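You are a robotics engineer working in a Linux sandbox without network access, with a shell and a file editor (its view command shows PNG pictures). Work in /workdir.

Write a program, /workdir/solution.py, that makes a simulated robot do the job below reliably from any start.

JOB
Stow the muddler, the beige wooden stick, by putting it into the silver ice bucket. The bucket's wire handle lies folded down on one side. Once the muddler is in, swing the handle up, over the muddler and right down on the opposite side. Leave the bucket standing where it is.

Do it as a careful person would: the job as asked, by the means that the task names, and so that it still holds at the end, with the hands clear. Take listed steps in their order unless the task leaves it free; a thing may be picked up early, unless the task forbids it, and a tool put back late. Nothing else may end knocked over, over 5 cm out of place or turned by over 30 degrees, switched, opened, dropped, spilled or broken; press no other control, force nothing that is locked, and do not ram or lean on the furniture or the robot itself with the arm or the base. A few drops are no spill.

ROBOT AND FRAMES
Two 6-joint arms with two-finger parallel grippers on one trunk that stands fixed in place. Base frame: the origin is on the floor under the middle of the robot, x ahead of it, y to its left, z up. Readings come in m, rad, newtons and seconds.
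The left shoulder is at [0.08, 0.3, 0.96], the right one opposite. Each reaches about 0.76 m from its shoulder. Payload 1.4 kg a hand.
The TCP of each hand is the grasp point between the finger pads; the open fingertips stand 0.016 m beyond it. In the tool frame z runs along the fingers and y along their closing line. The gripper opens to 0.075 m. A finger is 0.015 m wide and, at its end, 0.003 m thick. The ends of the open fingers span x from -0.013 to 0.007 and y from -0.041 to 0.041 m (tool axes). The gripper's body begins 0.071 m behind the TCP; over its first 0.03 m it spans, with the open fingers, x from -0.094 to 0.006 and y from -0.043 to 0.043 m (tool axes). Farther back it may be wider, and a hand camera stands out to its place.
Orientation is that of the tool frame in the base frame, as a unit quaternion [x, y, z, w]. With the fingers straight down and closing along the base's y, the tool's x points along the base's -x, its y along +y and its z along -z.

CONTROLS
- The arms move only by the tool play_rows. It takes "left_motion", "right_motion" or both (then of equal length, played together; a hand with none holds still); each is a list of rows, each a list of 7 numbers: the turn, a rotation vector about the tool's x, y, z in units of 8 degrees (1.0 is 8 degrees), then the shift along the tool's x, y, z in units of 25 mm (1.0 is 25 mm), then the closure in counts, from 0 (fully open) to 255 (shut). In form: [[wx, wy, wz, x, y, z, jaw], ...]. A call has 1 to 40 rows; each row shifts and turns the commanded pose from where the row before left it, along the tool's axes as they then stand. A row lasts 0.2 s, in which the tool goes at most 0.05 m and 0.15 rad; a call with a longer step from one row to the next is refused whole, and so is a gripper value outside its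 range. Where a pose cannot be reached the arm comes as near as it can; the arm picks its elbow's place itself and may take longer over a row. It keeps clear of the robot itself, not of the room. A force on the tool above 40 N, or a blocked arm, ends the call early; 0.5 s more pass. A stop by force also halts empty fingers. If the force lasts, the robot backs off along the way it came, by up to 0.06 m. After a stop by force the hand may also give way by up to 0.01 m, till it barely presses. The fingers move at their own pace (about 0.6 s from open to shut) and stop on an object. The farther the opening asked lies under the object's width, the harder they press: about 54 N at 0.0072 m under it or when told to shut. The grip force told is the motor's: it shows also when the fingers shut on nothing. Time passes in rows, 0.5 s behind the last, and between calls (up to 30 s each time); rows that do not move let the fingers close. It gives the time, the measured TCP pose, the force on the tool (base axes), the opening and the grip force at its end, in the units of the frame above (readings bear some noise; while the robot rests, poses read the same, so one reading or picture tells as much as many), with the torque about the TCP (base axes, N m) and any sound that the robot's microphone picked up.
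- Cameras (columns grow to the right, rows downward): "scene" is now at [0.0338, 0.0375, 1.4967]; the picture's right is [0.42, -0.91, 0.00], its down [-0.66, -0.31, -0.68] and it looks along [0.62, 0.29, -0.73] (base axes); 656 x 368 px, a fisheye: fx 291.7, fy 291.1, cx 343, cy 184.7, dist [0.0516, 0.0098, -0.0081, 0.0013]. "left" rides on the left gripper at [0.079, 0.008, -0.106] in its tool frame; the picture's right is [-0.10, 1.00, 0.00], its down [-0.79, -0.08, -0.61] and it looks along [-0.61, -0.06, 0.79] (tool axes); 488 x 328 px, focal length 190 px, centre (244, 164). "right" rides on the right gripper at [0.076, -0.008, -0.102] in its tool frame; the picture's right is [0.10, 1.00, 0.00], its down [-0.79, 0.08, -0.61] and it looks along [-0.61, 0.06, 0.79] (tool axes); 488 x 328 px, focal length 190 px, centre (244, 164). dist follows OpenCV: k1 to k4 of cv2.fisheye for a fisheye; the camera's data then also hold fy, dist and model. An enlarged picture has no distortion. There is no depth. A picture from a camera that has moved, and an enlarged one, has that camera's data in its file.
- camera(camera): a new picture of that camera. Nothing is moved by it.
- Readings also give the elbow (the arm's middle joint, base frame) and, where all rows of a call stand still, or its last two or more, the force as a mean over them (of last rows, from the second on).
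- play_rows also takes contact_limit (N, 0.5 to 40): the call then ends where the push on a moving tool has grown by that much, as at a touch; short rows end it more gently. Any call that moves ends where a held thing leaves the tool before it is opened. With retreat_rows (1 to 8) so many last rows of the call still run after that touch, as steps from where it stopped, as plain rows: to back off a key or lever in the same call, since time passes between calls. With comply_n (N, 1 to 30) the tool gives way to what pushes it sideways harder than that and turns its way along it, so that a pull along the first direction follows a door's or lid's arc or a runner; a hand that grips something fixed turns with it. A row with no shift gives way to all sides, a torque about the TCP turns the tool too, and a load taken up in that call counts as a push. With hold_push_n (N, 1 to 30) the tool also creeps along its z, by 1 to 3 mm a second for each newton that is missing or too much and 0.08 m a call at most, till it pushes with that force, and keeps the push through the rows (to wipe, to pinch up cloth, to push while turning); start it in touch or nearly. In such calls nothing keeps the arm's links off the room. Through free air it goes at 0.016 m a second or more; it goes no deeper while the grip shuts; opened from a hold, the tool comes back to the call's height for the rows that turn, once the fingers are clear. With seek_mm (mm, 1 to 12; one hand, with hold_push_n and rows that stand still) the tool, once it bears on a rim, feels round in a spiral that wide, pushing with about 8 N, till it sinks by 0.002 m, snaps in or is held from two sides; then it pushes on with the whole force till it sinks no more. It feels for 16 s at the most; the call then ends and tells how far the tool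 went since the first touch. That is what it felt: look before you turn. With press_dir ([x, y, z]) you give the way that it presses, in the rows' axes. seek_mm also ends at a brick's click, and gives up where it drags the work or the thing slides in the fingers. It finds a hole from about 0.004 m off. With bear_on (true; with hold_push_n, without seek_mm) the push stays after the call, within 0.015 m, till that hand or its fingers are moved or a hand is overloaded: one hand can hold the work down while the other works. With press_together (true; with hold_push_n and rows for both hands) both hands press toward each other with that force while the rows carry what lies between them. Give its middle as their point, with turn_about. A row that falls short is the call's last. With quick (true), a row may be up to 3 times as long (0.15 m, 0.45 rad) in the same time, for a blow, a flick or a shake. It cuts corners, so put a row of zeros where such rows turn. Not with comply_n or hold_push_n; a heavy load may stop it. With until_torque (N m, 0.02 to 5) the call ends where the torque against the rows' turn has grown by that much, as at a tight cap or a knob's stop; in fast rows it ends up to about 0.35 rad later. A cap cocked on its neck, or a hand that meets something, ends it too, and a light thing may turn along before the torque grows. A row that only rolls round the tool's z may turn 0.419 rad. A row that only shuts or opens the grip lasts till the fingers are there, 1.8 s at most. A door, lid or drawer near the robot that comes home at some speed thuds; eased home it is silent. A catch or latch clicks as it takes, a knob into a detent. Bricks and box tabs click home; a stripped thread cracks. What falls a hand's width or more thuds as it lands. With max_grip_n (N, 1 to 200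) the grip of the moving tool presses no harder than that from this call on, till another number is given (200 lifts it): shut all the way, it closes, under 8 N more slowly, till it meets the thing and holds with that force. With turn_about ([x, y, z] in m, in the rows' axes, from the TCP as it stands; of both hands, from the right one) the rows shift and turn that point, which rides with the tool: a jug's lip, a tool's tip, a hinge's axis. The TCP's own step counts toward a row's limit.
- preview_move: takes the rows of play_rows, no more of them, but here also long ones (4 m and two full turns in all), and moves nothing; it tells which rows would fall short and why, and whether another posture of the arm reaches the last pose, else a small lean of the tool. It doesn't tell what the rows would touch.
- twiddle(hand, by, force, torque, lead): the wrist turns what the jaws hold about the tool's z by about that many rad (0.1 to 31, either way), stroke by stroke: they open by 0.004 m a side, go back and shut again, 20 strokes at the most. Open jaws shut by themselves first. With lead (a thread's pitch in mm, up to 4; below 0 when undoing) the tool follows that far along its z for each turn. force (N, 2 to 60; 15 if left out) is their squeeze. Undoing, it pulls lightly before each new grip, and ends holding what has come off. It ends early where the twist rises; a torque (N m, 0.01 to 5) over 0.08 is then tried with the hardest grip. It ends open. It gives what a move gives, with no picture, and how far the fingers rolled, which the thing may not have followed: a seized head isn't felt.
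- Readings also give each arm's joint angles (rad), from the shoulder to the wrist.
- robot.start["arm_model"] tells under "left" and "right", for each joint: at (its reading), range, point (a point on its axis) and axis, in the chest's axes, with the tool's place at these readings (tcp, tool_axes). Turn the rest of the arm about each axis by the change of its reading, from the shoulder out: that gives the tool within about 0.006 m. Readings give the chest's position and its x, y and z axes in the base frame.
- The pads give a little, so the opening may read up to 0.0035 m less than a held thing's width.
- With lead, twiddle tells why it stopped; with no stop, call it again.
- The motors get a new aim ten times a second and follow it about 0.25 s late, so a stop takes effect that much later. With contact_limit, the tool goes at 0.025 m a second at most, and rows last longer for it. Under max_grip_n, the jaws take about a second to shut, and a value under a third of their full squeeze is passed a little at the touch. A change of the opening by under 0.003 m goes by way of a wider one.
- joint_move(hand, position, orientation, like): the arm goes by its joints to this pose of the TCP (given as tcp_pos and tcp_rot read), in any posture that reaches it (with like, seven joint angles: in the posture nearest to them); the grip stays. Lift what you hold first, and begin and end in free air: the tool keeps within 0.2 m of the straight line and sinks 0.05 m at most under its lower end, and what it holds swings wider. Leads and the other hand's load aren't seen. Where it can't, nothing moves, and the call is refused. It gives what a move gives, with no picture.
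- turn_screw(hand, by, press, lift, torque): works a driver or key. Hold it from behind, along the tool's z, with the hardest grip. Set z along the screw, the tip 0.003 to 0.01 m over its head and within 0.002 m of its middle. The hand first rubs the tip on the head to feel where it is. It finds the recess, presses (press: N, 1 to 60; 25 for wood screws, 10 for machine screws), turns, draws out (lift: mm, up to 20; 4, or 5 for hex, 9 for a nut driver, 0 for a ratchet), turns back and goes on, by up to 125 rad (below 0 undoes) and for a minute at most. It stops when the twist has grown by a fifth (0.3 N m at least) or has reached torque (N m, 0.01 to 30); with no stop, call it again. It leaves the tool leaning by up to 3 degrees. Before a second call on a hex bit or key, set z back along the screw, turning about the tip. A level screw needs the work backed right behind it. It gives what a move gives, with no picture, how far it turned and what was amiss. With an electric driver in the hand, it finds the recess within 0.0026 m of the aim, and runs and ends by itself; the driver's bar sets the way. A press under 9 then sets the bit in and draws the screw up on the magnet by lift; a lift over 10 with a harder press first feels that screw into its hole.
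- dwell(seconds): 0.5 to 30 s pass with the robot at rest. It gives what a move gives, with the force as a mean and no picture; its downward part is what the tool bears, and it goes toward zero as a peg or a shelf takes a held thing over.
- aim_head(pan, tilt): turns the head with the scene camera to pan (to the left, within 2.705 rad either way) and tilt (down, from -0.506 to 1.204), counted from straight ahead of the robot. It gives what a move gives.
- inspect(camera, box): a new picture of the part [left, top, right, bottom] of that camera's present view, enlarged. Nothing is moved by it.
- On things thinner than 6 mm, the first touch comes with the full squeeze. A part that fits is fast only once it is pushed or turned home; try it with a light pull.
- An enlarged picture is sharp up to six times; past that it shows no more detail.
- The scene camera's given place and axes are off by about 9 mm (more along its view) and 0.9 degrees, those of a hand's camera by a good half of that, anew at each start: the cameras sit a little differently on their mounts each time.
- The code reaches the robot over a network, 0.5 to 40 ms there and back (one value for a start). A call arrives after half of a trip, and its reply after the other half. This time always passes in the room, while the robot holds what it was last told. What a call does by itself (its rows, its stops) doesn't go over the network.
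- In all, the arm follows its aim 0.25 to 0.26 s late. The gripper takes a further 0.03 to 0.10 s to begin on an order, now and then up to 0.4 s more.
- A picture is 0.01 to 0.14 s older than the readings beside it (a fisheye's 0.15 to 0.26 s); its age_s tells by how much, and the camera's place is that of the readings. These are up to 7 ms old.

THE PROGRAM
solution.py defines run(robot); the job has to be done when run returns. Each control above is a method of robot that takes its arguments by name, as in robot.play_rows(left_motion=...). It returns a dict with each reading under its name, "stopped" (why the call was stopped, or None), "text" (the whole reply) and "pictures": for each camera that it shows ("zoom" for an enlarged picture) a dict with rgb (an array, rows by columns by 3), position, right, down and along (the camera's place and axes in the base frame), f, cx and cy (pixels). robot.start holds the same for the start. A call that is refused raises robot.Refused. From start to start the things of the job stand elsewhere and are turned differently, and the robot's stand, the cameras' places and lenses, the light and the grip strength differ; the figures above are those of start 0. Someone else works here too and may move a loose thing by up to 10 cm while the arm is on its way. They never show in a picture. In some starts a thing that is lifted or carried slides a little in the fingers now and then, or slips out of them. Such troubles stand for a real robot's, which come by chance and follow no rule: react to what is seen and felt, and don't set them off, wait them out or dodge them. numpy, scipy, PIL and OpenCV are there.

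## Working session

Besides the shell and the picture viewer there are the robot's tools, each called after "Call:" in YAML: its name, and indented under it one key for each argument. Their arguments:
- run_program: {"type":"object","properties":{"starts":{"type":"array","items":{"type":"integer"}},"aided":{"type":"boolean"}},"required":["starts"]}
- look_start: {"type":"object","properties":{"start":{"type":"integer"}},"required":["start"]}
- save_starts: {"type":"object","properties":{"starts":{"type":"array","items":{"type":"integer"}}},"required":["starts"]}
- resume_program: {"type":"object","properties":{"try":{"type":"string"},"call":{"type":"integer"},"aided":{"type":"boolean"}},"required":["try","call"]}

Start 0 reads:
t: 0.0
left_tcp_pos: [0.3934, 0.3018, 0.8912]
left_tcp_rot: [0.0, 1.0, -0.001, -0.008]
left_force: [0.1, -0.7, -0.1]
left_torque: [0.0, 0.0, 0.02]
left_finger_gap: 0.075
left_gripper_force: 0.0
left_joint angles: [-0.005, 0.463, 0.0, 1.613, 1.084, 1.569, -0.005]
left_elbow: [0.198, 0.3002, 1.1934]
right_tcp_pos: [0.397, -0.2975, 0.8841]
right_tcp_rot: [-0.005, 1.0, 0.003, 0.0]
right_force: [-0.2, 0.4, -0.7]
right_torque: [0.03, 0.0, -0.01]
right_finger_gap: 0.075
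right_gripper_force: 0.0
right_joint angles: [0.005, 0.468, 0.0, 1.63, 1.044, 1.566, -0.005]
right_elbow: [0.1996, -0.2993, 1.1944]
chest position: [0.0001, 0.0, 0.96]
chest axes: [[1.0, 0.0, 0.0], [0.0, 1.0, 0.0], [0.0, 0.0, 1.0]]
head pan, tilt: [0.438, 0.822]
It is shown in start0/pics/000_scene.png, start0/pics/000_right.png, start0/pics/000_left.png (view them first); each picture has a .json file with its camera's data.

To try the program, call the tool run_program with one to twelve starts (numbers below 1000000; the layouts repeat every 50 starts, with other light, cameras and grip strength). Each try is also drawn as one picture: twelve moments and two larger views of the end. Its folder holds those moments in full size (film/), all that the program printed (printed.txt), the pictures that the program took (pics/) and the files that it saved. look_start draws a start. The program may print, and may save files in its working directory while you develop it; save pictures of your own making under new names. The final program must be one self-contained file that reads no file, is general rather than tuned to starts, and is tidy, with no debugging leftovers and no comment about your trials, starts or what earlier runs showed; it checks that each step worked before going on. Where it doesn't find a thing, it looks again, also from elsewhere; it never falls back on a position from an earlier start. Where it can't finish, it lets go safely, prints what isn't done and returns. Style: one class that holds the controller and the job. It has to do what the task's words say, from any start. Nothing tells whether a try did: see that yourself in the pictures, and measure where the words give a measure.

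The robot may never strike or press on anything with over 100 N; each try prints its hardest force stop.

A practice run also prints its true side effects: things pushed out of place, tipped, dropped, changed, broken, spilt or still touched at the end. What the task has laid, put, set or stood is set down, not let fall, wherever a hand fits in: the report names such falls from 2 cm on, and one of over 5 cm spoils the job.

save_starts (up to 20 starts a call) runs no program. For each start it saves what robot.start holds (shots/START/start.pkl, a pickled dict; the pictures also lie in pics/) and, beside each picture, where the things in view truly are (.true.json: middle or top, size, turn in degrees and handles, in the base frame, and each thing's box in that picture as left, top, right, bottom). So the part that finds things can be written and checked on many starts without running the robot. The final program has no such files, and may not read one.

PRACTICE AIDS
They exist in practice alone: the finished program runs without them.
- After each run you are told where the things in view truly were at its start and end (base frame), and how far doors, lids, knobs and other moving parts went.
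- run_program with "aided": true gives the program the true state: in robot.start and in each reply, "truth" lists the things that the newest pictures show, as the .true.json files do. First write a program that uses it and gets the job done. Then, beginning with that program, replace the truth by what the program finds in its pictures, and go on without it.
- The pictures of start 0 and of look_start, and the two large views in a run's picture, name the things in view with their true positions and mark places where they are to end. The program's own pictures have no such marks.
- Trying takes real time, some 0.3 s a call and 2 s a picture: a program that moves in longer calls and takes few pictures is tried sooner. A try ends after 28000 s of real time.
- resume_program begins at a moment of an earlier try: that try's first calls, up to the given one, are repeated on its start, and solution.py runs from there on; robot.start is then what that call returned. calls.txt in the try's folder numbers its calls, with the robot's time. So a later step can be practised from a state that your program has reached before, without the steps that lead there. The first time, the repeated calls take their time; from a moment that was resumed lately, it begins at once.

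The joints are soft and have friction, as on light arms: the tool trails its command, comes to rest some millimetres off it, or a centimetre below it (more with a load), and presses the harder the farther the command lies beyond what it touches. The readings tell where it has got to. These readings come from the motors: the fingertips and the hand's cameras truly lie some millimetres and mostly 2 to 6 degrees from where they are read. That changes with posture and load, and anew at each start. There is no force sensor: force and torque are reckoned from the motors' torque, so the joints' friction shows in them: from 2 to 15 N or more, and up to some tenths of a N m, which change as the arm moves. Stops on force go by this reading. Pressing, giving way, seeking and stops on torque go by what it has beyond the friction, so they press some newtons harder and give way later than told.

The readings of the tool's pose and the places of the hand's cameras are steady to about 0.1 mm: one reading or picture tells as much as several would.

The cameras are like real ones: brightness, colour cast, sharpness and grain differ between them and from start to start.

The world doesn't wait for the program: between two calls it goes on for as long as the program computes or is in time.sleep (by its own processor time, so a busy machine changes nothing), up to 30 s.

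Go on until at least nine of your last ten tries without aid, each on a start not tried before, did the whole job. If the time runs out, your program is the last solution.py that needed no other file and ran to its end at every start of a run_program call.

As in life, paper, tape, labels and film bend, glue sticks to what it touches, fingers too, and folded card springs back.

```bash
cd /workdir; ls -laR . | head -50; cat start0/pics/*.json
```

```text
.:
total 16
drwxr-xr-x  4 agent agent 4096 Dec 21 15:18 .
drwxr-xr-x 22 root  root  4096 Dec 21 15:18 ..
drwxr-xr-x  2 agent agent 4096 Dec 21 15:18 pics
drwxr-xr-x  3 agent agent 4096 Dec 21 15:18 start0

./pics:
total 8
drwxr-xr-x 2 agent agent 4096 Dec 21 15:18 .
drwxr-xr-x 4 agent agent 4096 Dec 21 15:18 ..

./start0:
total 12
drwxr-xr-x 3 agent agent 4096 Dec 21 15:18 .
drwxr-xr-x 4 agent agent 4096 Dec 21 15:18 ..
drwxr-xr-x 2 agent agent 4096 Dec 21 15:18 pics

./start0/pics:
total 752
drwxr-xr-x 2 agent agent   4096 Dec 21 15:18 .
drwxr-xr-x 3 agent agent   4096 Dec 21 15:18 ..
-rw-r--r-- 1 agent agent    198 Jan  1  1970 000_left.json
-rw-r--r-- 1 agent agent 193438 Jan  1  1970 000_left.png
-rw-r--r-- 1 agent agent    195 Jan  1  1970 000_right.json
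-rw-r--r-- 1 agent agent 203748 Jan  1  1970 000_right.png
-rw-r--r-- 1 agent agent    273 Jan  1  1970 000_scene.json
-rw-r--r-- 1 agent agent 345025 Jan  1  1970 000_scene.png
{"position": [0.3159, 0.3109, 0.9983], "right": [0.0978, 0.9952, -0.0038], "down": [0.7962, -0.076, 0.6002], "along": [0.597, -0.0618, -0.7999], "f": 189.7, "cx": 244.0, "cy": 164.0, "age_s": 0.053}{"position": [0.32, -0.306, 0.9869], "right": [-0.1077, 0.9941, 0.0049], "down": [0.786, 0.0821, 0.6128], "along": [0.6088, 0.0698, -0.7902], "f": 189.7, "cx": 244.0, "cy": 164.0, "age_s": 0.054}{"position": [0.0338, 0.0375, 1.4967], "right": [0.425, -0.9052, 0.0], "down": [-0.6635, -0.3115, -0.6803], "along": [0.6158, 0.2891, -0.7329], "f": 291.7, "cx": 343.0, "cy": 184.7, "fy": 291.1, "dist": [0.0516, 0.0098, -0.0081, 0.0013], "model": "fisheye", "age_s": 0.172}
```

View /workdir/start0/pics/000_scene.png

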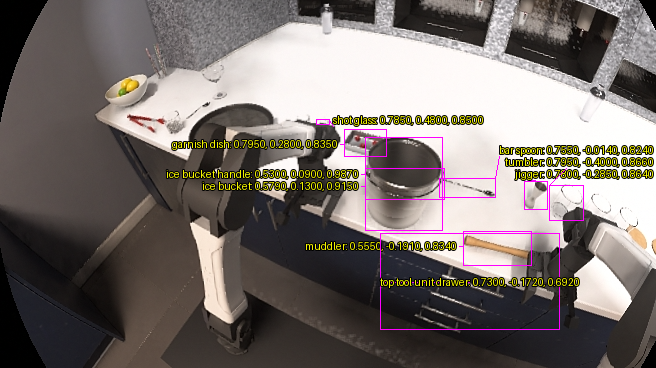

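View /workdir/start0/pics/000_left.png

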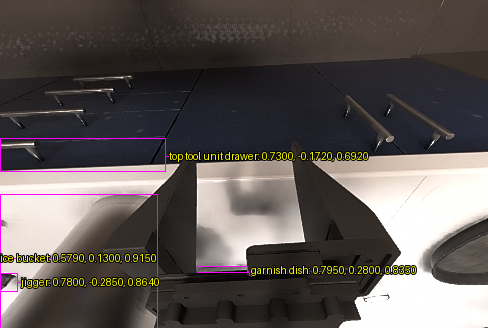

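View /workdir/start0/pics/000_right.png

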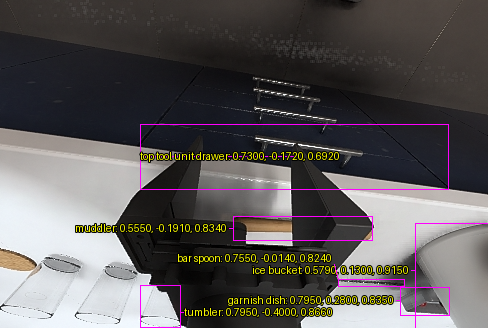

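Call:
save_starts:
  starts: [0,1,2,3,4,5,6,7,8,9,10,11,12,13,14,15,16,17,18,19]

```text
shots/0: start.pkl, pics/000_scene.true.json, pics/000_right.true.json, pics/000_left.true.json
shots/1: start.pkl, pics/000_scene.true.json, pics/000_right.true.json, pics/000_left.true.json
shots/2: start.pkl, pics/000_scene.true.json, pics/000_right.true.json, pics/000_left.true.json
shots/3: start.pkl, pics/000_scene.true.json, pics/000_right.true.json, pics/000_left.true.json
shots/4: start.pkl, pics/000_scene.true.json, pics/000_right.true.json, pics/000_left.true.json
shots/5: start.pkl, pics/000_scene.true.json, pics/000_right.true.json, pics/000_left.true.json
shots/6: start.pkl, pics/000_scene.true.json, pics/000_right.true.json, pics/000_left.true.json
shots/7: start.pkl, pics/000_scene.true.json, pics/000_right.true.json, pics/000_left.true.json
shots/8: start.pkl, pics/000_scene.true.json, pics/000_right.true.json, pics/000_left.true.json
shots/9: start.pkl, pics/000_scene.true.json, pics/000_right.true.json, pics/000_left.true.json
shots/10: start.pkl, pics/000_scene.true.json, pics/000_right.true.json, pics/000_left.true.json
shots/11: start.pkl, pics/000_scene.true.json, pics/000_right.true.json, pics/000_left.true.json
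shots/12: start.pkl, pics/000_scene.true.json, pics/000_right.true.json, pics/000_left.true.json
shots/13: start.pkl, pics/000_scene.true.json, pics/000_right.true.json, pics/000_left.true.json
shots/14: start.pkl, pics/000_scene.true.json, pics/000_right.true.json, pics/000_left.true.json
shots/15: start.pkl, pics/000_scene.true.json, pics/000_right.true.json, pics/000_left.true.json
shots/16: start.pkl, pics/000_scene.true.json, pics/000_right.true.json, pics/000_left.true.json
shots/17: start.pkl, pics/000_scene.true.json, pics/000_right.true.json, pics/000_left.true.json
shots/18: start.pkl, pics/000_scene.true.json, pics/000_right.true.json, pics/000_left.true.json
shots/19: start.pkl, pics/000_scene.true.json, pics/000_right.true.json, pics/000_left.true.json
```

```bash
cd /workdir; ls -R shots | head -40; nproc; free -g; python3 -c "import cv2,scipy,numpy,sys;print(cv2.__version__,scipy.__version__,numpy.__version__,sys.version)"; pip list 2>/dev/null
```

```text
shots:
0
1
10
11
12
13
14
15
16
17
18
19
2
3
4
5
6
7
8
9

shots/0:
pics
start.pkl

shots/0/pics:
000_left.json
000_left.png
000_left.true.json
000_right.json
000_right.png
000_right.true.json
000_scene.json
000_scene.png
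000_scene.true.json

shots/1:
pics
start.pkl
2
               total        used        free      shared  buff/cache   available
Mem:               3           0           3           0           0           3
Swap:              0           0           0
4.12.0 1.16.1 2.3.5 3.13.15 (main, Aug  5 2026, 12:25:43) [GCC 15.3.0]
```

```bash
cd /workdir; cat shots/0/pics/000_scene.true.json; echo; python3 -c "
import pickle
d=pickle.load(open('shots/0/start.pkl','rb'))
for k,v in d.items():
    if k=='pictures':
        for c,p in v.items(): print(c,{a:(b if a!='rgb' else b.shape) for a,b in p.items()})
    else: print(k,':',v)
"
```

```text
{"time_s": 0.0, "things": [{"name": "muddler", "centre": [0.555, -0.191, 0.834], "size": [0.205, 0.028, 0.028], "yaw": 97.0, "tilt": 0, "foot_top_z": [0.82, 0.848], "handles": [[0.56, -0.232, 0.832]], "box": [463, 231, 531, 265]}, {"name": "ice bucket", "centre": [0.579, 0.13, 0.915], "size": [0.19, 0.187, 0.19], "yaw": -50.0, "tilt": 0, "foot_top_z": [0.82, 1.01], "box": [365, 137, 442, 230]}, {"name": "ice bucket handle", "centre": [0.53, 0.09, 0.987], "handles": [[0.502, 0.065, 0.985]], "moves": "turns", "axis": [0.65, -0.76, 0.0], "pivot": [0.579, 0.13, 0.99], "now": 93.0, "shut_open": [93.0, -93.0], "box": [365, 168, 444, 199]}, {"name": "jigger", "centre": [0.78, -0.285, 0.864], "size": [0.044, 0.042, 0.088], "yaw": -90.0, "tilt": 0, "foot_top_z": [0.82, 0.908], "box": [524, 181, 547, 209]}, {"name": "top tool unit drawer", "centre": [0.73, -0.172, 0.692], "handles": [[0.484, -0.172, 0.709]], "moves": "slides", "axis": [-1.0, 0.0, 0.0], "now": 0.0, "shut_open": [0.0, 0.475], "box": [380, 233, 559, 329]}, {"name": "garnish dish", "centre": [0.795, 0.28, 0.835], "size": [0.2, 0.09, 0.03], "yaw": -88.0, "tilt": 0, "foot_top_z": [0.82,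 0.85], "box": [344, 129, 386, 156]}, {"name": "tumbler", "centre": [0.795, -0.4, 0.866], "size": [0.08, 0.078, 0.092], "yaw": -90.0, "tilt": 0, "foot_top_z": [0.82, 0.912], "box": [549, 185, 583, 220]}, {"name": "shot glass", "centre": [0.785, 0.48, 0.85], "size": [0.05, 0.049, 0.06], "yaw": -90.0, "tilt": 0, "foot_top_z": [0.82, 0.88], "box": [316, 119, 329, 124]}, {"name": "bar spoon", "centre": [0.755, -0.014, 0.824], "size": [0.29, 0.024, 0.007], "yaw": -88.0, "tilt": 0, "foot_top_z": [0.82, 0.827], "handles": [[0.753, 0.029, 0.823]], "box": [439, 178, 495, 197]}]}
stopped : None
text : t: 0.0
left_tcp_pos: [0.3934, 0.3018, 0.8912]
left_tcp_rot: [0.0, 1.0, -0.001, -0.008]
left_force: [0.1, -0.7, -0.1]
left_torque: [0.0, 0.0, 0.02]
left_finger_gap: 0.075
left_gripper_force: 0.0
left_joint angles: [-0.005, 0.463, 0.0, 1.613, 1.084, 1.569, -0.005]
left_elbow: [0.198, 0.3002, 1.1934]
right_tcp_pos: [0.397, -0.2975, 0.8841]
right_tcp_rot: [-0.005, 1.0, 0.003, 0.0]
right_force: [-0.2, 0.4, -0.7]
right_torque: [0.03, 0.0, -0.01]
right_finger_gap: 0.075
right_gripper_force: 0.0
right_joint angles: [0.005, 0.468, 0.0, 1.63, 1.044, 1.566, -0.005]
right_elbow: [0.1996, -0.2993, 1.1944]
chest position: [0.0001, 0.0, 0.96]
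chest axes: [[1.0, 0.0, 0.0], [0.0, 1.0, 0.0], [0.0, 0.0, 1.0]]
head pan, tilt: [0.438, 0.822]
t : 0.0
left_tcp_pos : [0.3934, 0.3018, 0.8912]
left_tcp_rot : [0.0, 1.0, -0.001, -0.008]
left_force : [0.1, -0.7, -0.1]
left_torque : [0.0, 0.0, 0.02]
left_finger_gap : 0.075
left_gripper_force : 0.0
left_joint angles : [-0.005, 0.463, 0.0, 1.613, 1.084, 1.569, -0.005]
left_elbow : [0.198, 0.3002, 1.1934]
right_tcp_pos : [0.397, -0.2975, 0.8841]
right_tcp_rot : [-0.005, 1.0, 0.003, 0.0]
right_force : [-0.2, 0.4, -0.7]
right_torque : [0.03, 0.0, -0.01]
right_finger_gap : 0.075
right_gripper_force : 0.0
right_joint angles : [0.005, 0.468, 0.0, 1.63, 1.044, 1.566, -0.005]
right_elbow : [0.1996, -0.2993, 1.1944]
chest position : [0.0001, 0.0, 0.96]
chest axes : [[1.0, 0.0, 0.0], [0.0, 1.0, 0.0], [0.0, 0.0, 1.0]]
head pan, tilt : [0.438, 0.822]
scene {'position': array([0.0338, 0.0375, 1.4967]), 'right': array([ 0.425 , -0.9052,  0.    ]), 'down': array([-0.6635, -0.3115, -0.6803]), 'along': array([ 0.6158,  0.2891, -0.7329]), 'f': 291.7, 'cx': 343.0, 'cy': 184.7, 'fy': 291.1, 'dist': array([ 0.0516,  0.0098, -0.0081,  0.0013]), 'model': 'fisheye', 'age_s': 0.172, 'rgb': (368, 656, 3)}
right {'position': array([ 0.32  , -0.306 ,  0.9869]), 'right': array([-0.1077,  0.9941,  0.0049]), 'down': array([0.786 , 0.0821, 0.6128]), 'along': array([ 0.6088,  0.0698, -0.7902]), 'f': 189.7, 'cx': 244.0, 'cy': 164.0, 'age_s': 0.054, 'rgb': (328, 488, 3)}
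left {'position': array([0.3159, 0.3109, 0.9983]), 'right': array([ 0.0978,  0.9952, -0.0038]), 'down': array([ 0.7962, -0.076 ,  0.6002]), 'along': array([ 0.597 , -0.0618, -0.7999]), 'f': 189.7, 'cx': 244.0, 'cy': 164.0, 'age_s': 0.053, 'rgb': (328, 488, 3)}
arm_model : {'left': {'at': [-0.00576, 0.46181, 0.0, 1.61199, 1.08315, 1.56888, -0.00611], 'range': [[-2.58309, 3.01942], [-1.53589, 2.05949], [0.0, 0.0], [0.03491, 3.05433], [-1.53589, 1.53589], [0.03491, 3.10669], [-2.05949, 2.05949]], 'point': [[0.06, 0.3, -0.0409], [0.08, 0.3001, 0.0], [0.08, 0.3001, 0.0], [0.1976, 0.3008, 0.2363], [0.4412, 0.3022, 0.1708], [0.4796, 0.3024, 0.0962], [0.4395, 0.3021, 0.0615]], 'axis': [[0.0, 0.0, -1.0], [-0.0058, 1.0, 0.0], [0.0, 0.0, 0.0], [-0.0058, 1.0, 0.0], [-0.0058, 1.0, 0.0], [0.9999, 0.0058, -0.0154], [0.0154, 0.0019, 0.9999]], 'slides': [False, False, False, False, False, False, False], 'tcp': [0.3935, 0.3019, -0.0688], 'tool_axes': [[-0.9999, 0.0002, 0.0154], [0.0002, 1.0, -0.0019], [-0.0154, -0.0019, -0.9999]]}, 'right': {'at': [0.00524, 0.46722, 0.0, 1.62996, 1.04423, 1.56556, -0.00541], 'range': [[-2.58309, 3.01942], [-1.53589, 2.05949], [0.0, 0.0], [0.03491, 3.05433], [-1.53589, 1.53589], [0.03491, 3.10669], [-2.05949, 2.05949]], 'point': [[0.06, -0.3, -0.0409], [0.08, -0.2999, 0.0], [0.08, -0.2999, 0.0], [0.1989, -0.2992, 0.2357], [0.4409, -0.298, 0.1645], [0.4804, -0.2978, 0.0905], [0.4409, -0.2978, 0.0552]], 'axis': [[0.0, 0.0, 1.0], [-0.0053, 1.0, 0.0], [0.0, 0.0, 0.0], [-0.0053, 1.0, 0.0], [-0.0053, 1.0, 0.0], [-1.0, -0.0053, -0.0002], [0.0002, 0.0053, -1.0]], 'slides': [False, False, False, False, False, False, False], 'tcp': [0.3969, -0.2976, -0.0758], 'tool_axes': [[-0.9999, -0.0107, -0.0002], [-0.0107, 0.9999, 0.0053], [0.0002, 0.0053, -1.0]]}}
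```

Call:
save_starts:
  starts: [20,21,22,23,24,25,26,27,28,29,30,31,32,33,34,35,36,37,38,39]

```text
shots/20: start.pkl, pics/000_scene.true.json, pics/000_right.true.json, pics/000_left.true.json
shots/21: start.pkl, pics/000_scene.true.json, pics/000_right.true.json, pics/000_left.true.json
shots/22: start.pkl, pics/000_scene.true.json, pics/000_right.true.json, pics/000_left.true.json
shots/23: start.pkl, pics/000_scene.true.json, pics/000_right.true.json, pics/000_left.true.json
shots/24: start.pkl, pics/000_scene.true.json, pics/000_right.true.json, pics/000_left.true.json
shots/25: start.pkl, pics/000_scene.true.json, pics/000_right.true.json, pics/000_left.true.json
shots/26: start.pkl, pics/000_scene.true.json, pics/000_right.true.json, pics/000_left.true.json
shots/27: start.pkl, pics/000_scene.true.json, pics/000_right.true.json, pics/000_left.true.json
shots/28: start.pkl, pics/000_scene.true.json, pics/000_right.true.json, pics/000_left.true.json
shots/29: start.pkl, pics/000_scene.true.json, pics/000_right.true.json, pics/000_left.true.json
shots/30: start.pkl, pics/000_scene.true.json, pics/000_right.true.json, pics/000_left.true.json
shots/31: start.pkl, pics/000_scene.true.json, pics/000_right.true.json, pics/000_left.true.json
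shots/32: start.pkl, pics/000_scene.true.json, pics/000_right.true.json, pics/000_left.true.json
shots/33: start.pkl, pics/000_scene.true.json, pics/000_right.true.json, pics/000_left.true.json
shots/34: start.pkl, pics/000_scene.true.json, pics/000_right.true.json, pics/000_left.true.json
shots/35: start.pkl, pics/000_scene.true.json, pics/000_right.true.json, pics/000_left.true.json
shots/36: start.pkl, pics/000_scene.true.json, pics/000_right.true.json, pics/000_left.true.json
shots/37: start.pkl, pics/000_scene.true.json, pics/000_right.true.json, pics/000_left.true.json
shots/38: start.pkl, pics/000_scene.true.json, pics/000_right.true.json, pics/000_left.true.json
shots/39: start.pkl, pics/000_scene.true.json, pics/000_right.true.json, pics/000_left.true.json
```

```bash
cd /workdir; cat > summ.py <<'E'
import json,pickle,sys
for s in range(40):
    T={}
    for c in ['left','right','scene']:
        for t in json.load(open(f'shots/{s}/pics/000_{c}.true.json'))['things']: T[t['name']]=t
    d=pickle.load(open(f'shots/{s}/start.pkl','rb'))
    m=T.get('muddler');b=T.get('ice bucket');h=T.get('ice bucket handle')
    print(s,'M',m and (m['centre'],m['size'],m['yaw'],m['handles']),'B',b and (b['centre'],b['size'],b['yaw'],b['foot_top_z']),'H',h and (h['handles'],h['axis'],h['pivot'][2],h['now'],h['shut_open']),d['head pan, tilt'])
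E
python3 summ.py
python3 -c "
from PIL import Image
for k in range(4):
    W=Image.new('RGB',(656*3,368*4))
    for i in range(12):
        s=k*12+i
        if s<40: W.paste(Image.open(f'shots/{s}/pics/000_scene.png'),(i%3*656,i//3*368))
    W.save(f'pics/m{k}.png')
"
```

```text
0 M ([0.555, -0.191, 0.834], [0.205, 0.028, 0.028], 97.0, [[0.56, -0.232, 0.832]]) B ([0.579, 0.13, 0.915], [0.19, 0.187, 0.19], -50.0, [0.82, 1.01]) H ([[0.502, 0.065, 0.985]], [0.65, -0.76, 0.0], 0.99, 93.0, [93.0, -93.0]) [0.438, 0.822]
1 M ([0.594, -0.121, 0.834], [0.205, 0.028, 0.028], -5.0, [[0.553, -0.117, 0.832]]) B ([0.605, 0.106, 0.915], [0.19, 0.187, 0.19], -87.0, [0.82, 1.01]) H ([[0.504, 0.101, 0.985]], [0.05, -1.0, 0.0], 0.99, 93.0, [93.0, -93.0]) [-0.346, 1.201]
2 M ([0.56, -0.212, 0.834], [0.205, 0.028, 0.028], -131.0, [[0.587, -0.181, 0.832]]) B ([0.495, 0.022, 0.915], [0.19, 0.187, 0.19], 168.0, [0.82, 1.01]) H ([[0.515, 0.121, 0.985]], [-0.98, 0.2, 0.0], 0.99, 93.0, [93.0, -93.0]) [0.368, 0.639]
3 M ([0.612, -0.294, 0.834], [0.205, 0.028, 0.028], 143.0, [[0.644, -0.319, 0.832]]) B ([0.585, 0.082, 0.915], [0.19, 0.187, 0.19], -31.0, [0.82, 1.01]) H ([[0.532, -0.004, 0.985]], [0.85, -0.52, 0.0], 0.99, 93.0, [93.0, -93.0]) [-0.213, 1.14]
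4 M ([0.553, -0.268, 0.834], [0.205, 0.028, 0.028], -47.0, [[0.525, -0.238, 0.832]]) B ([0.57, 0.088, 0.915], [0.19, 0.187, 0.19], -90.0, [0.82, 1.01]) H ([[0.469, 0.088, 0.985]], [0.0, -1.0, 0.0], 0.99, 93.0, [93.0, -93.0]) [-0.143, 0.902]
5 M ([0.569, -0.284, 0.834], [0.205, 0.028, 0.028], -140.0, [[0.601, -0.258, 0.832]]) B ([0.572, 0.001, 0.915], [0.19, 0.187, 0.19], -87.0, [0.82, 1.01]) H ([[0.471, -0.004, 0.985]], [0.05, -1.0, 0.0], 0.99, 93.0, [93.0, -93.0]) [-0.298, 0.906]
6 M ([0.561, -0.221, 0.834], [0.205, 0.028, 0.028], 124.0, [[0.584, -0.255, 0.832]]) B ([0.578, 0.186, 0.915], [0.19, 0.187, 0.19], -41.0, [0.82, 1.01]) H ([[0.511, 0.11, 0.985]], [0.75, -0.66, 0.0], 0.99, 93.0, [93.0, -93.0]) [0.248, 0.887]
7 M ([0.634, -0.367, 0.834], [0.205, 0.028, 0.028], -145.0, [[0.668, -0.344, 0.832]]) B ([0.579, -0.057, 0.915], [0.19, 0.187, 0.19], -156.0, [0.82, 1.01]) H ([[0.538, 0.035, 0.985]], [-0.91, -0.41, 0.0], 0.99, 93.0, [93.0, -93.0]) [0.127, 0.707]
8 M ([0.581, -0.199, 0.834], [0.205, 0.028, 0.028], -68.0, [[0.566, -0.161, 0.832]]) B ([0.606, 0.161, 0.915], [0.19, 0.187, 0.19], -80.0, [0.82, 1.01]) H ([[0.507, 0.143, 0.985]], [0.18, -0.98, 0.0], 0.99, 93.0, [93.0, -93.0]) [-0.347, 0.719]
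9 M ([0.559, -0.264, 0.834], [0.205, 0.028, 0.028], -110.0, [[0.573, -0.226, 0.832]]) B ([0.584, 0.076, 0.915], [0.19, 0.187, 0.19], -45.0, [0.82, 1.01]) H ([[0.513, 0.004, 0.985]], [0.71, -0.7, 0.0], 0.99, 93.0, [93.0, -93.0]) [-0.265, 0.904]
10 M ([0.589, -0.2, 0.834], [0.205, 0.028, 0.028], 7.0, [[0.548, -0.205, 0.832]]) B ([0.581, 0.099, 0.915], [0.19, 0.187, 0.19], -44.0, [0.82, 1.01]) H ([[0.511, 0.027, 0.985]], [0.72, -0.7, 0.0], 0.99, 93.0, [93.0, -93.0]) [0.185, 1.096]
11 M ([0.689, -0.199, 0.834], [0.205, 0.028, 0.028], 2.0, [[0.648, -0.2, 0.832]]) B ([0.588, 0.141, 0.915], [0.19, 0.187, 0.19], -96.0, [0.82, 1.01]) H ([[0.488, 0.151, 0.985]], [-0.1, -0.99, 0.0], 0.99, 93.0, [93.0, -93.0]) [-0.038, 0.962]
12 M ([0.602, -0.274, 0.834], [0.205, 0.028, 0.028], 1.0, [[0.561, -0.275, 0.832]]) B ([0.613, 0.081, 0.915], [0.19, 0.187, 0.19], -100.0, [0.82, 1.01]) H ([[0.514, 0.098, 0.985]], [-0.17, -0.99, 0.0], 0.99, 93.0, [93.0, -93.0]) [0.016, 1.0]
13 M ([0.693, -0.204, 0.834], [0.205, 0.028, 0.028], 116.0, [[0.711, -0.241, 0.832]]) B ([0.615, 0.057, 0.915], [0.19, 0.187, 0.19], -110.0, [0.82, 1.01]) H ([[0.52, 0.091, 0.985]], [-0.33, -0.94, 0.0], 0.99, 93.0, [93.0, -93.0]) [0.37, 1.031]
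14 M ([0.676, -0.216, 0.834], [0.205, 0.028, 0.028], 117.0, [[0.694, -0.253, 0.832]]) B ([0.615, 0.03, 0.915], [0.19, 0.187, 0.19], -165.0, [0.82, 1.01]) H ([[0.588, 0.127, 0.985]], [-0.96, -0.27, 0.0], 0.99, 93.0, [93.0, -93.0]) [0.23, 0.674]
15 M ([0.668, -0.171, 0.834], [0.205, 0.028, 0.028], -125.0, [[0.692, -0.138, 0.832]]) B ([0.607, 0.146, 0.915], [0.19, 0.187, 0.19], 175.0, [0.82, 1.01]) H ([[0.616, 0.246, 0.985]], [-1.0, 0.09, 0.0], 0.99, 93.0, [93.0, -93.0]) [-0.393, 0.771]
16 M ([0.565, -0.074, 0.834], [0.205, 0.028, 0.028], -157.0, [[0.603, -0.058, 0.832]]) B ([0.591, 0.211, 0.915], [0.19, 0.187, 0.19], -72.0, [0.82, 1.01]) H ([[0.495, 0.179, 0.985]], [0.32, -0.95, 0.0], 0.99, 93.0, [93.0, -93.0]) [0.642, 1.197]
17 M ([0.625, -0.199, 0.834], [0.205, 0.028, 0.028], 128.0, [[0.65, -0.231, 0.832]]) B ([0.617, 0.126, 0.915], [0.19, 0.187, 0.19], -79.0, [0.82, 1.01]) H ([[0.518, 0.106, 0.985]], [0.2, -0.98, 0.0], 0.99, 93.0, [93.0, -93.0]) [-0.225, 0.99]
18 M ([0.623, -0.181, 0.834], [0.205, 0.028, 0.028], 137.0, [[0.653, -0.209, 0.832]]) B ([0.606, 0.082, 0.915], [0.19, 0.187, 0.19], -94.0, [0.82, 1.01]) H ([[0.505, 0.088, 0.985]], [-0.06, -1.0, 0.0], 0.99, 93.0, [93.0, -93.0]) [0.166, 0.986]
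19 M ([0.551, -0.026, 0.834], [0.205, 0.028, 0.028], 124.0, [[0.574, -0.06, 0.832]]) B ([0.579, 0.211, 0.915], [0.19, 0.187, 0.19], -118.0, [0.82, 1.01]) H ([[0.49, 0.258, 0.985]], [-0.47, -0.88, 0.0], 0.99, 93.0, [93.0, -93.0]) [0.108, 1.126]
20 M ([0.695, -0.165, 0.834], [0.205, 0.028, 0.028], -65.0, [[0.678, -0.128, 0.832]]) B ([0.602, 0.144, 0.915], [0.19, 0.187, 0.19], -85.0, [0.82, 1.01]) H ([[0.502, 0.135, 0.985]], [0.09, -1.0, 0.0], 0.99, 93.0, [93.0, -93.0]) [0.096, 0.719]
21 M ([0.661, -0.119, 0.834], [0.205, 0.028, 0.028], 118.0, [[0.68, -0.155, 0.832]]) B ([0.563, 0.196, 0.915], [0.19, 0.187, 0.19], -14.0, [0.82, 1.01]) H ([[0.539, 0.098, 0.985]], [0.97, -0.24, 0.0], 0.99, 93.0, [93.0, -93.0]) [-0.166, 0.852]
22 M ([0.609, -0.303, 0.834], [0.205, 0.028, 0.028], -150.0, [[0.644, -0.282, 0.832]]) B ([0.606, -0.015, 0.915], [0.19, 0.187, 0.19], -86.0, [0.82, 1.01]) H ([[0.505, -0.023, 0.985]], [0.08, -1.0, 0.0], 0.99, 93.0, [93.0, -93.0]) [-0.272, 1.045]
23 M ([0.608, -0.225, 0.834], [0.205, 0.028, 0.028], 65.0, [[0.59, -0.262, 0.832]]) B ([0.616, 0.048, 0.915], [0.19, 0.187, 0.19], -109.0, [0.82, 1.01]) H ([[0.52, 0.08, 0.985]], [-0.32, -0.95, 0.0], 0.99, 93.0, [93.0, -93.0]) [0.3, 0.49]
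24 M ([0.622, -0.088, 0.834], [0.205, 0.028, 0.028], -113.0, [[0.638, -0.05, 0.832]]) B ([0.568, 0.146, 0.915], [0.19, 0.187, 0.19], -167.0, [0.82, 1.01]) H ([[0.546, 0.244, 0.985]], [-0.98, -0.22, 0.0], 0.99, 93.0, [93.0, -93.0]) [0.208, 1.155]
25 M ([0.669, -0.195, 0.834], [0.205, 0.028, 0.028], 91.0, [[0.67, -0.236, 0.832]]) B ([0.639, 0.148, 0.915], [0.19, 0.187, 0.19], -14.0, [0.82, 1.01]) H ([[0.615, 0.05, 0.985]], [0.97, -0.24, 0.0], 0.99, 93.0, [93.0, -93.0]) [-0.284, 1.201]
26 M ([0.679, -0.241, 0.834], [0.205, 0.028, 0.028], -176.0, [[0.72, -0.238, 0.832]]) B ([0.635, 0.019, 0.915], [0.19, 0.187, 0.19], -147.0, [0.82, 1.01]) H ([[0.58, 0.103, 0.985]], [-0.84, -0.55, 0.0], 0.99, 93.0, [93.0, -93.0]) [0.134, 0.443]
27 M ([0.605, -0.303, 0.834], [0.205, 0.028, 0.028], 82.0, [[0.6, -0.344, 0.832]]) B ([0.622, 0.015, 0.915], [0.19, 0.187, 0.19], -60.0, [0.82, 1.01]) H ([[0.535, -0.036, 0.985]], [0.51, -0.86, 0.0], 0.99, 93.0, [93.0, -93.0]) [-0.312, 0.892]
28 M ([0.553, -0.093, 0.833], [0.205, 0.028, 0.028], -10.0, [[0.513, -0.086, 0.831]]) B ([0.607, 0.062, 0.915], [0.19, 0.187, 0.19], -88.0, [0.82, 1.01]) H ([[0.506, 0.059, 0.985]], [0.03, -1.0, 0.0], 0.99, 93.0, [93.0, -93.0]) [0.227, 0.67]
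29 M ([0.663, -0.137, 0.834], [0.205, 0.028, 0.028], 83.0, [[0.658, -0.178, 0.832]]) B ([0.593, 0.101, 0.915], [0.19, 0.187, 0.19], 11.0, [0.82, 1.01]) H ([[0.612, 0.002, 0.985]], [0.98, 0.19, 0.0], 0.99, 93.0, [93.0, -93.0]) [0.211, 0.895]
30 M ([0.632, -0.047, 0.834], [0.205, 0.028, 0.028], 171.0, [[0.672, -0.054, 0.832]]) B ([0.622, 0.208, 0.915], [0.19, 0.187, 0.19], -144.0, [0.82, 1.01]) H ([[0.562, 0.289, 0.985]], [-0.81, -0.59, 0.0], 0.99, 93.0, [93.0, -93.0]) [0.714, 0.756]
31 M ([0.732, -0.173, 0.834], [0.205, 0.028, 0.028], -108.0, [[0.745, -0.134, 0.832]]) B ([0.652, 0.087, 0.915], [0.19, 0.187, 0.19], 62.0, [0.82, 1.01]) H None [0.035, 0.489]
32 M ([0.648, -0.114, 0.834], [0.205, 0.028, 0.028], -55.0, [[0.624, -0.08, 0.832]]) B ([0.599, 0.17, 0.915], [0.19, 0.187, 0.19], -116.0, [0.82, 1.01]) H ([[0.508, 0.214, 0.985]], [-0.44, -0.9, 0.0], 0.99, 93.0, [93.0, -93.0]) [0.363, 1.138]
33 M ([0.548, -0.145, 0.834], [0.205, 0.028, 0.028], -97.0, [[0.553, -0.104, 0.832]]) B ([0.574, 0.167, 0.915], [0.19, 0.187, 0.19], -121.0, [0.82, 1.01]) H ([[0.488, 0.219, 0.985]], [-0.52, -0.86, 0.0], 0.99, 93.0, [93.0, -93.0]) [0.461, 0.719]
34 M ([0.674, -0.011, 0.834], [0.205, 0.028, 0.028], -21.0, [[0.636, 0.004, 0.832]]) B ([0.64, 0.205, 0.915], [0.19, 0.187, 0.19], -78.0, [0.82, 1.01]) H ([[0.541, 0.184, 0.985]], [0.21, -0.98, 0.0], 0.99, 93.0, [93.0, -93.0]) [-0.007, 0.475]
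35 M ([0.688, -0.207, 0.834], [0.205, 0.028, 0.028], -116.0, [[0.706, -0.17, 0.832]]) B ([0.626, 0.175, 0.915], [0.19, 0.187, 0.19], -72.0, [0.82, 1.01]) H ([[0.53, 0.144, 0.985]], [0.31, -0.95, 0.0], 0.99, 93.0, [93.0, -93.0]) [0.119, 0.646]
36 M ([0.582, -0.158, 0.834], [0.205, 0.028, 0.028], -152.0, [[0.618, -0.139, 0.832]]) B ([0.598, 0.142, 0.915], [0.19, 0.187, 0.19], -88.0, [0.82, 1.01]) H ([[0.497, 0.139, 0.985]], [0.03, -1.0, 0.0], 0.99, 93.0, [93.0, -93.0]) [0.269, 0.838]
37 M ([0.535, -0.288, 0.834], [0.205, 0.028, 0.028], 104.0, [[0.545, -0.328, 0.832]]) B ([0.574, 0.076, 0.915], [0.19, 0.187, 0.19], -96.0, [0.82, 1.01]) H ([[0.474, 0.086, 0.985]], [-0.1, -1.0, 0.0], 0.99, 93.0, [93.0, -93.0]) [0.244, 0.656]
38 M ([0.598, -0.166, 0.834], [0.205, 0.028, 0.028], -61.0, [[0.578, -0.13, 0.832]]) B ([0.596, 0.124, 0.915], [0.19, 0.187, 0.19], -89.0, [0.82, 1.01]) H ([[0.495, 0.123, 0.985]], [0.01, -1.0, 0.0], 0.99, 93.0, [93.0, -93.0]) [0.005, 0.805]
39 M ([0.668, -0.23, 0.834], [0.205, 0.028, 0.028], -117.0, [[0.687, -0.193, 0.832]]) B ([0.555, 0.083, 0.915], [0.19, 0.187, 0.19], -90.0, [0.82, 1.01]) H ([[0.454, 0.083, 0.985]], [0.0, -1.0, 0.0], 0.99, 93.0, [93.0, -93.0]) [0.03, 1.159]
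```

View /workdir/pics/m0.png

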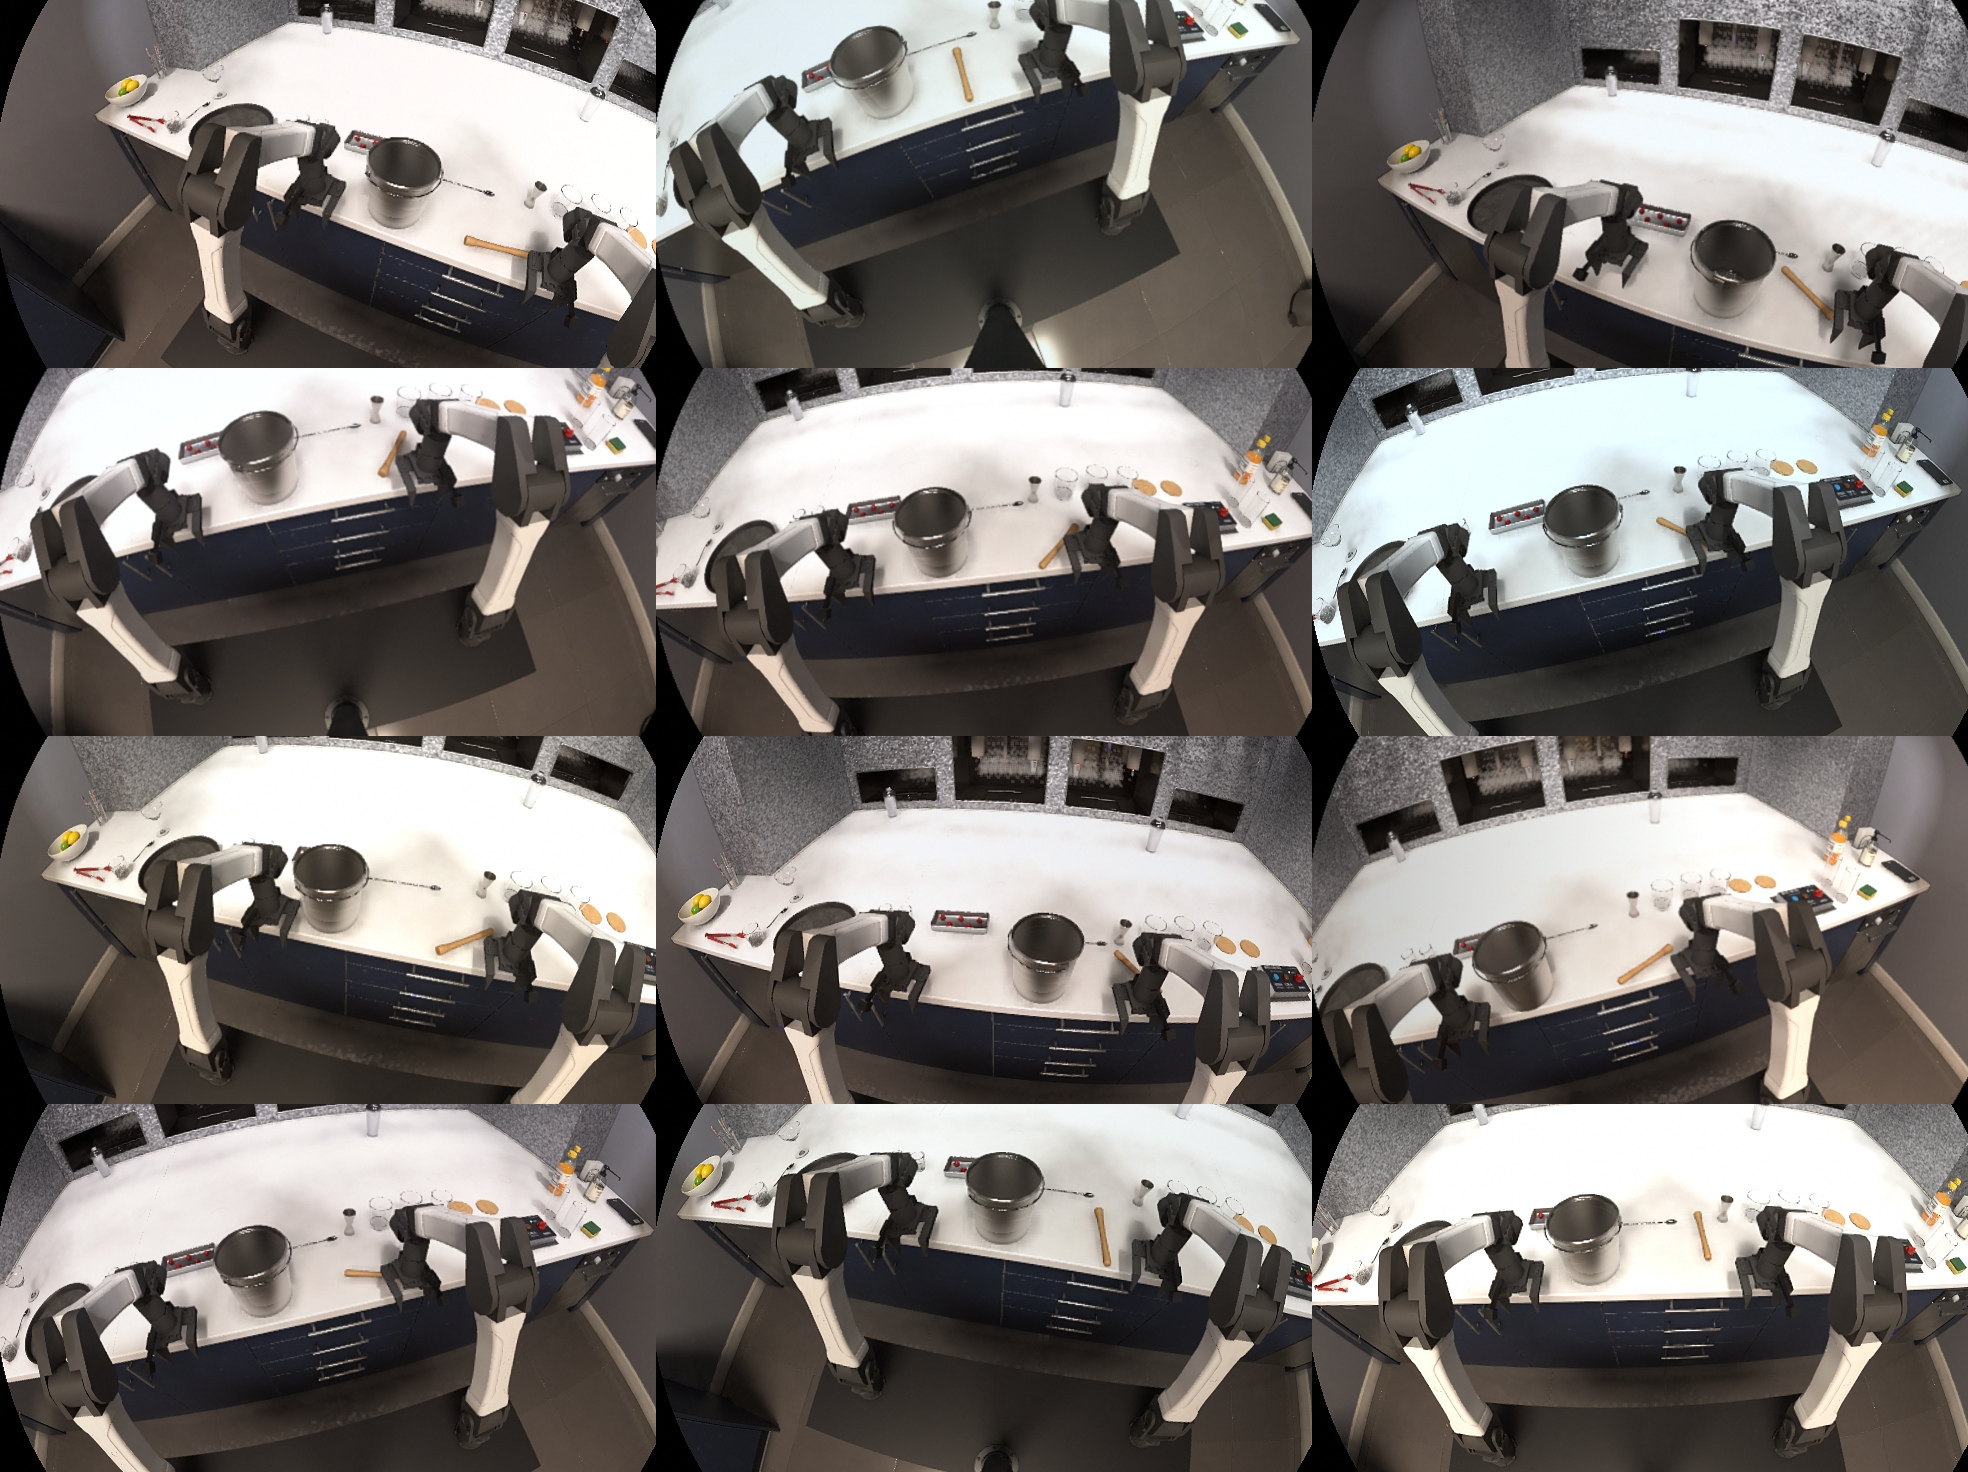

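```bash
cd /workdir; cat > solution.py <<'E'
import numpy as np, cv2
def proj(p,P):
    v=np.array(P)-p['position']; x,y,z=v@p['right'],v@p['down'],v@p['along']
    r=np.hypot(x,y); th=np.arctan2(r,z); k=p['dist']
    td=th*(1+k[0]*th**2+k[1]*th**4+k[2]*th**6+k[3]*th**8)
    return p['cx']+p['f']*td*x/r,p['cy']+p['fy']*td*y/r
def run(robot):
    r=robot.aim_head(pan=0.0,tilt=0.85)
    print(r['text'], r['pictures'].keys())
    r=robot.camera(camera='scene')
    T={t['name']:t for t in r['truth']['things']} if isinstance(r['truth'],dict) else {t['name']:t for t in r['truth']}
    print(r['truth'])
    p=r['pictures']['scene']
    for n,w in (('ice bucket',60),('muddler',50)):
        u,v=proj(p,T[n]['centre'])
        z=robot.inspect(camera='scene',box=[int(u-w),int(v-w),int(u+w),int(v+w)])
        print(z['text']); print({k:(v if k!='rgb' else v.shape) for k,v in z['pictures']['zoom'].items()})
    u,v=proj(p,T['ice bucket handle']['handles'][0]); w=25
    z=robot.inspect(camera='scene',box=[int(u-w),int(v-w),int(u+w),int(v+w)])
    print(z['text']); print({k:(v if k!='rgb' else v.shape) for k,v in z['pictures']['zoom'].items()})
    r=robot.play_rows(left_motion=[[0,0,0,0,0,-1,0]]*8)
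    print(r['text'], r['pictures'].keys())
    r=robot.preview_move(left_motion=[[0,0,0,-20,0,0,0]])
    print(r)
E
```

```text
(no output)
```

Call:
run_program:
  starts: [0]
  aided: true

```text
start 0: the program ran to its end; ended at 3 s after 7 calls; force stops 0; side effects: none; picture: runs/003_start0/film.png
truly, at the start (base frame, m): muddler middle [0.555, -0.191, 0.834], turned 97.0 degrees; ice bucket middle [0.579, 0.13, 0.915], turned -50.0 degrees; ice bucket handle middle [0.53, 0.09, 0.987], turned to 93.0 degrees (shut 93.0, open -93.0); jigger middle [0.78, -0.285, 0.864], turned -90.0 degrees; top tool unit drawer middle [0.73, -0.172, 0.692], slid to 0.0 (shut 0.0, open 0.475); garnish dish middle [0.795, 0.28, 0.835], turned -88.0 degrees; tumbler middle [0.795, -0.4, 0.866], turned -90.0 degrees; shot glass middle [0.785, 0.48, 0.85], turned -90.0 degrees; bar spoon middle [0.755, -0.014, 0.824], turned -88.0 degrees
truly, at the end (base frame, m): muddler middle [0.555, -0.191, 0.834], turned 97.0 degrees; ice bucket middle [0.579, 0.13, 0.915], turned -50.0 degrees; ice bucket handle middle [0.53, 0.09, 0.987], turned to 93.0 degrees (shut 93.0, open -93.0); jigger middle [0.78, -0.285, 0.864], turned -90.0 degrees; top tool unit drawer middle [0.73, -0.172, 0.692], slid to 0.0 (shut 0.0, open 0.475); tumbler middle [0.795, -0.4, 0.866], turned -90.0 degrees; garnish dish middle [0.795, 0.28, 0.835], turned -88.0 degrees; bar spoon middle [0.755, -0.014, 0.824], turned -88.0 degrees
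truly, parts that move: ice bucket handle turns from 93 (shut) to -93 (open) degrees: 93 at the start, 93 to 93 on the way, 93 at the end; top tool unit drawer slides from 0 (shut) to 475 (open) mm: 0 at the start, 0 to 0 on the way, 0 at the end
t_finger_gap: 0.075
left_gripper_force: 0.2
left_joint angles: [-0.005, 0.454, 0.0, 1.18, 1.527, 1.569, -0.005]
left_elbow: [0.1962, 0.3041, 1.1978]
left hand out of reach, approached as far as the arm can: row 5 (row 5: joint 4 at its end (1 is at the shoulder); short by 0.01 m and 0.0 rad)
right_tcp_pos: [0.397, -0.2973, 0.8841]
right_tcp_rot: [-0.005, 1.0, 0.003, 0.0]
right_force: [0.2, -0.8, 0.3]
right_torque: [-0.01, 0.0, -0.01]
right_finger_gap: 0.075
right_gripper_force: 0.1
right_joint angles: [0.005, 0.468, 0.0, 1.63, 1.044, 1.566, -0.005]
right_elbow: [0.1996, -0.2993, 1.1944]
left joints allow a turn about the tool's z of: [2.094, -2.094]
chest position: [0.0001, 0.0, 0.96]
chest axes: [[1.0, 0.0, 0.0], [0.0, 1.0, 0.0], [0.0, 0.0, 1.0]]
head pan, tilt: [-0.002, 0.85] dict_keys([])
{'stopped': None, 'text': 'left hand would fall short: row 1 (row 1: joint 4 at its end (1 is at the shoulder); short by 0.495 m and 0.0 rad; no clear posture reaches the last pose from here)', 'left hand would fall short': 'row 1 (row 1: joint 4 at its end (1 is at the shoulder); short by 0.495 m and 0.0 rad; no clear posture reaches the last pose from here)', 'truth': [{'name': 'muddler', 'centre': [0.555, -0.191, 0.834], 'size': [0.205, 0.028, 0.028], 'yaw': 97.0, 'tilt': 0, 'foot_top_z': [0.82, 0.848], 'handles': [[0.56, -0.232, 0.832]]}, {'name': 'ice bucket', 'centre': [0.579, 0.13, 0.915], 'size': [0.19, 0.187, 0.19], 'yaw': -50.0, 'tilt': 0, 'foot_top_z': [0.82, 1.01]}, {'name': 'ice bucket handle', 'centre': [0.53, 0.09, 0.987], 'handles':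 [[0.502, 0.065, 0.985]], 'moves': 'turns', 'axis': [0.65, -0.76, 0.0], 'pivot': [0.579, 0.13, 0.99], 'now': 93.0, 'shut_open': [93.0, -93.0]}, {'name': 'jigger', 'centre': [0.78, -0.285, 0.864], 'size': [0.044, 0.042, 0.088], 'yaw': -90.0, 'tilt': 0, 'foot_top_z': [0.82, 0.908]}, {'name': 'top tool unit drawer', 'centre': [0.73, -0.172, 0.692], 'handles': [[0.484, -0.172, 0.709]], 'moves': 'slides', 'axis': [-1.0, 0.0, 0.0], 'now': 0.0, 'shut_open': [0.0, 0.475]}, {'name': 'tumbler', 'centre': [0.795, -0.4, 0.866], 'size': [0.08, 0.078, 0.092], 'yaw': -90.0, 'tilt': 0, 'foot_top_z': [0.82, 0.912]}, {'name': 'garnish dish', 'centre': [0.795, 0.28, 0.835], 'size': [0.2, 0.09, 0.03], 'yaw': -88.0, 'tilt': 0, 'foot_top_z': [0.82, 0.85]}, {'name': 'bar spoon', 'centre': [0.755, -0.014, 0.824], 'size': [0.29, 0.024, 0.007], 'yaw': -88.0, 'tilt': 0, 'foot_top_z': [0.82, 0.827], 'handles': [[0.753, 0.029, 0.823]]}], 'pictures': {}}
```

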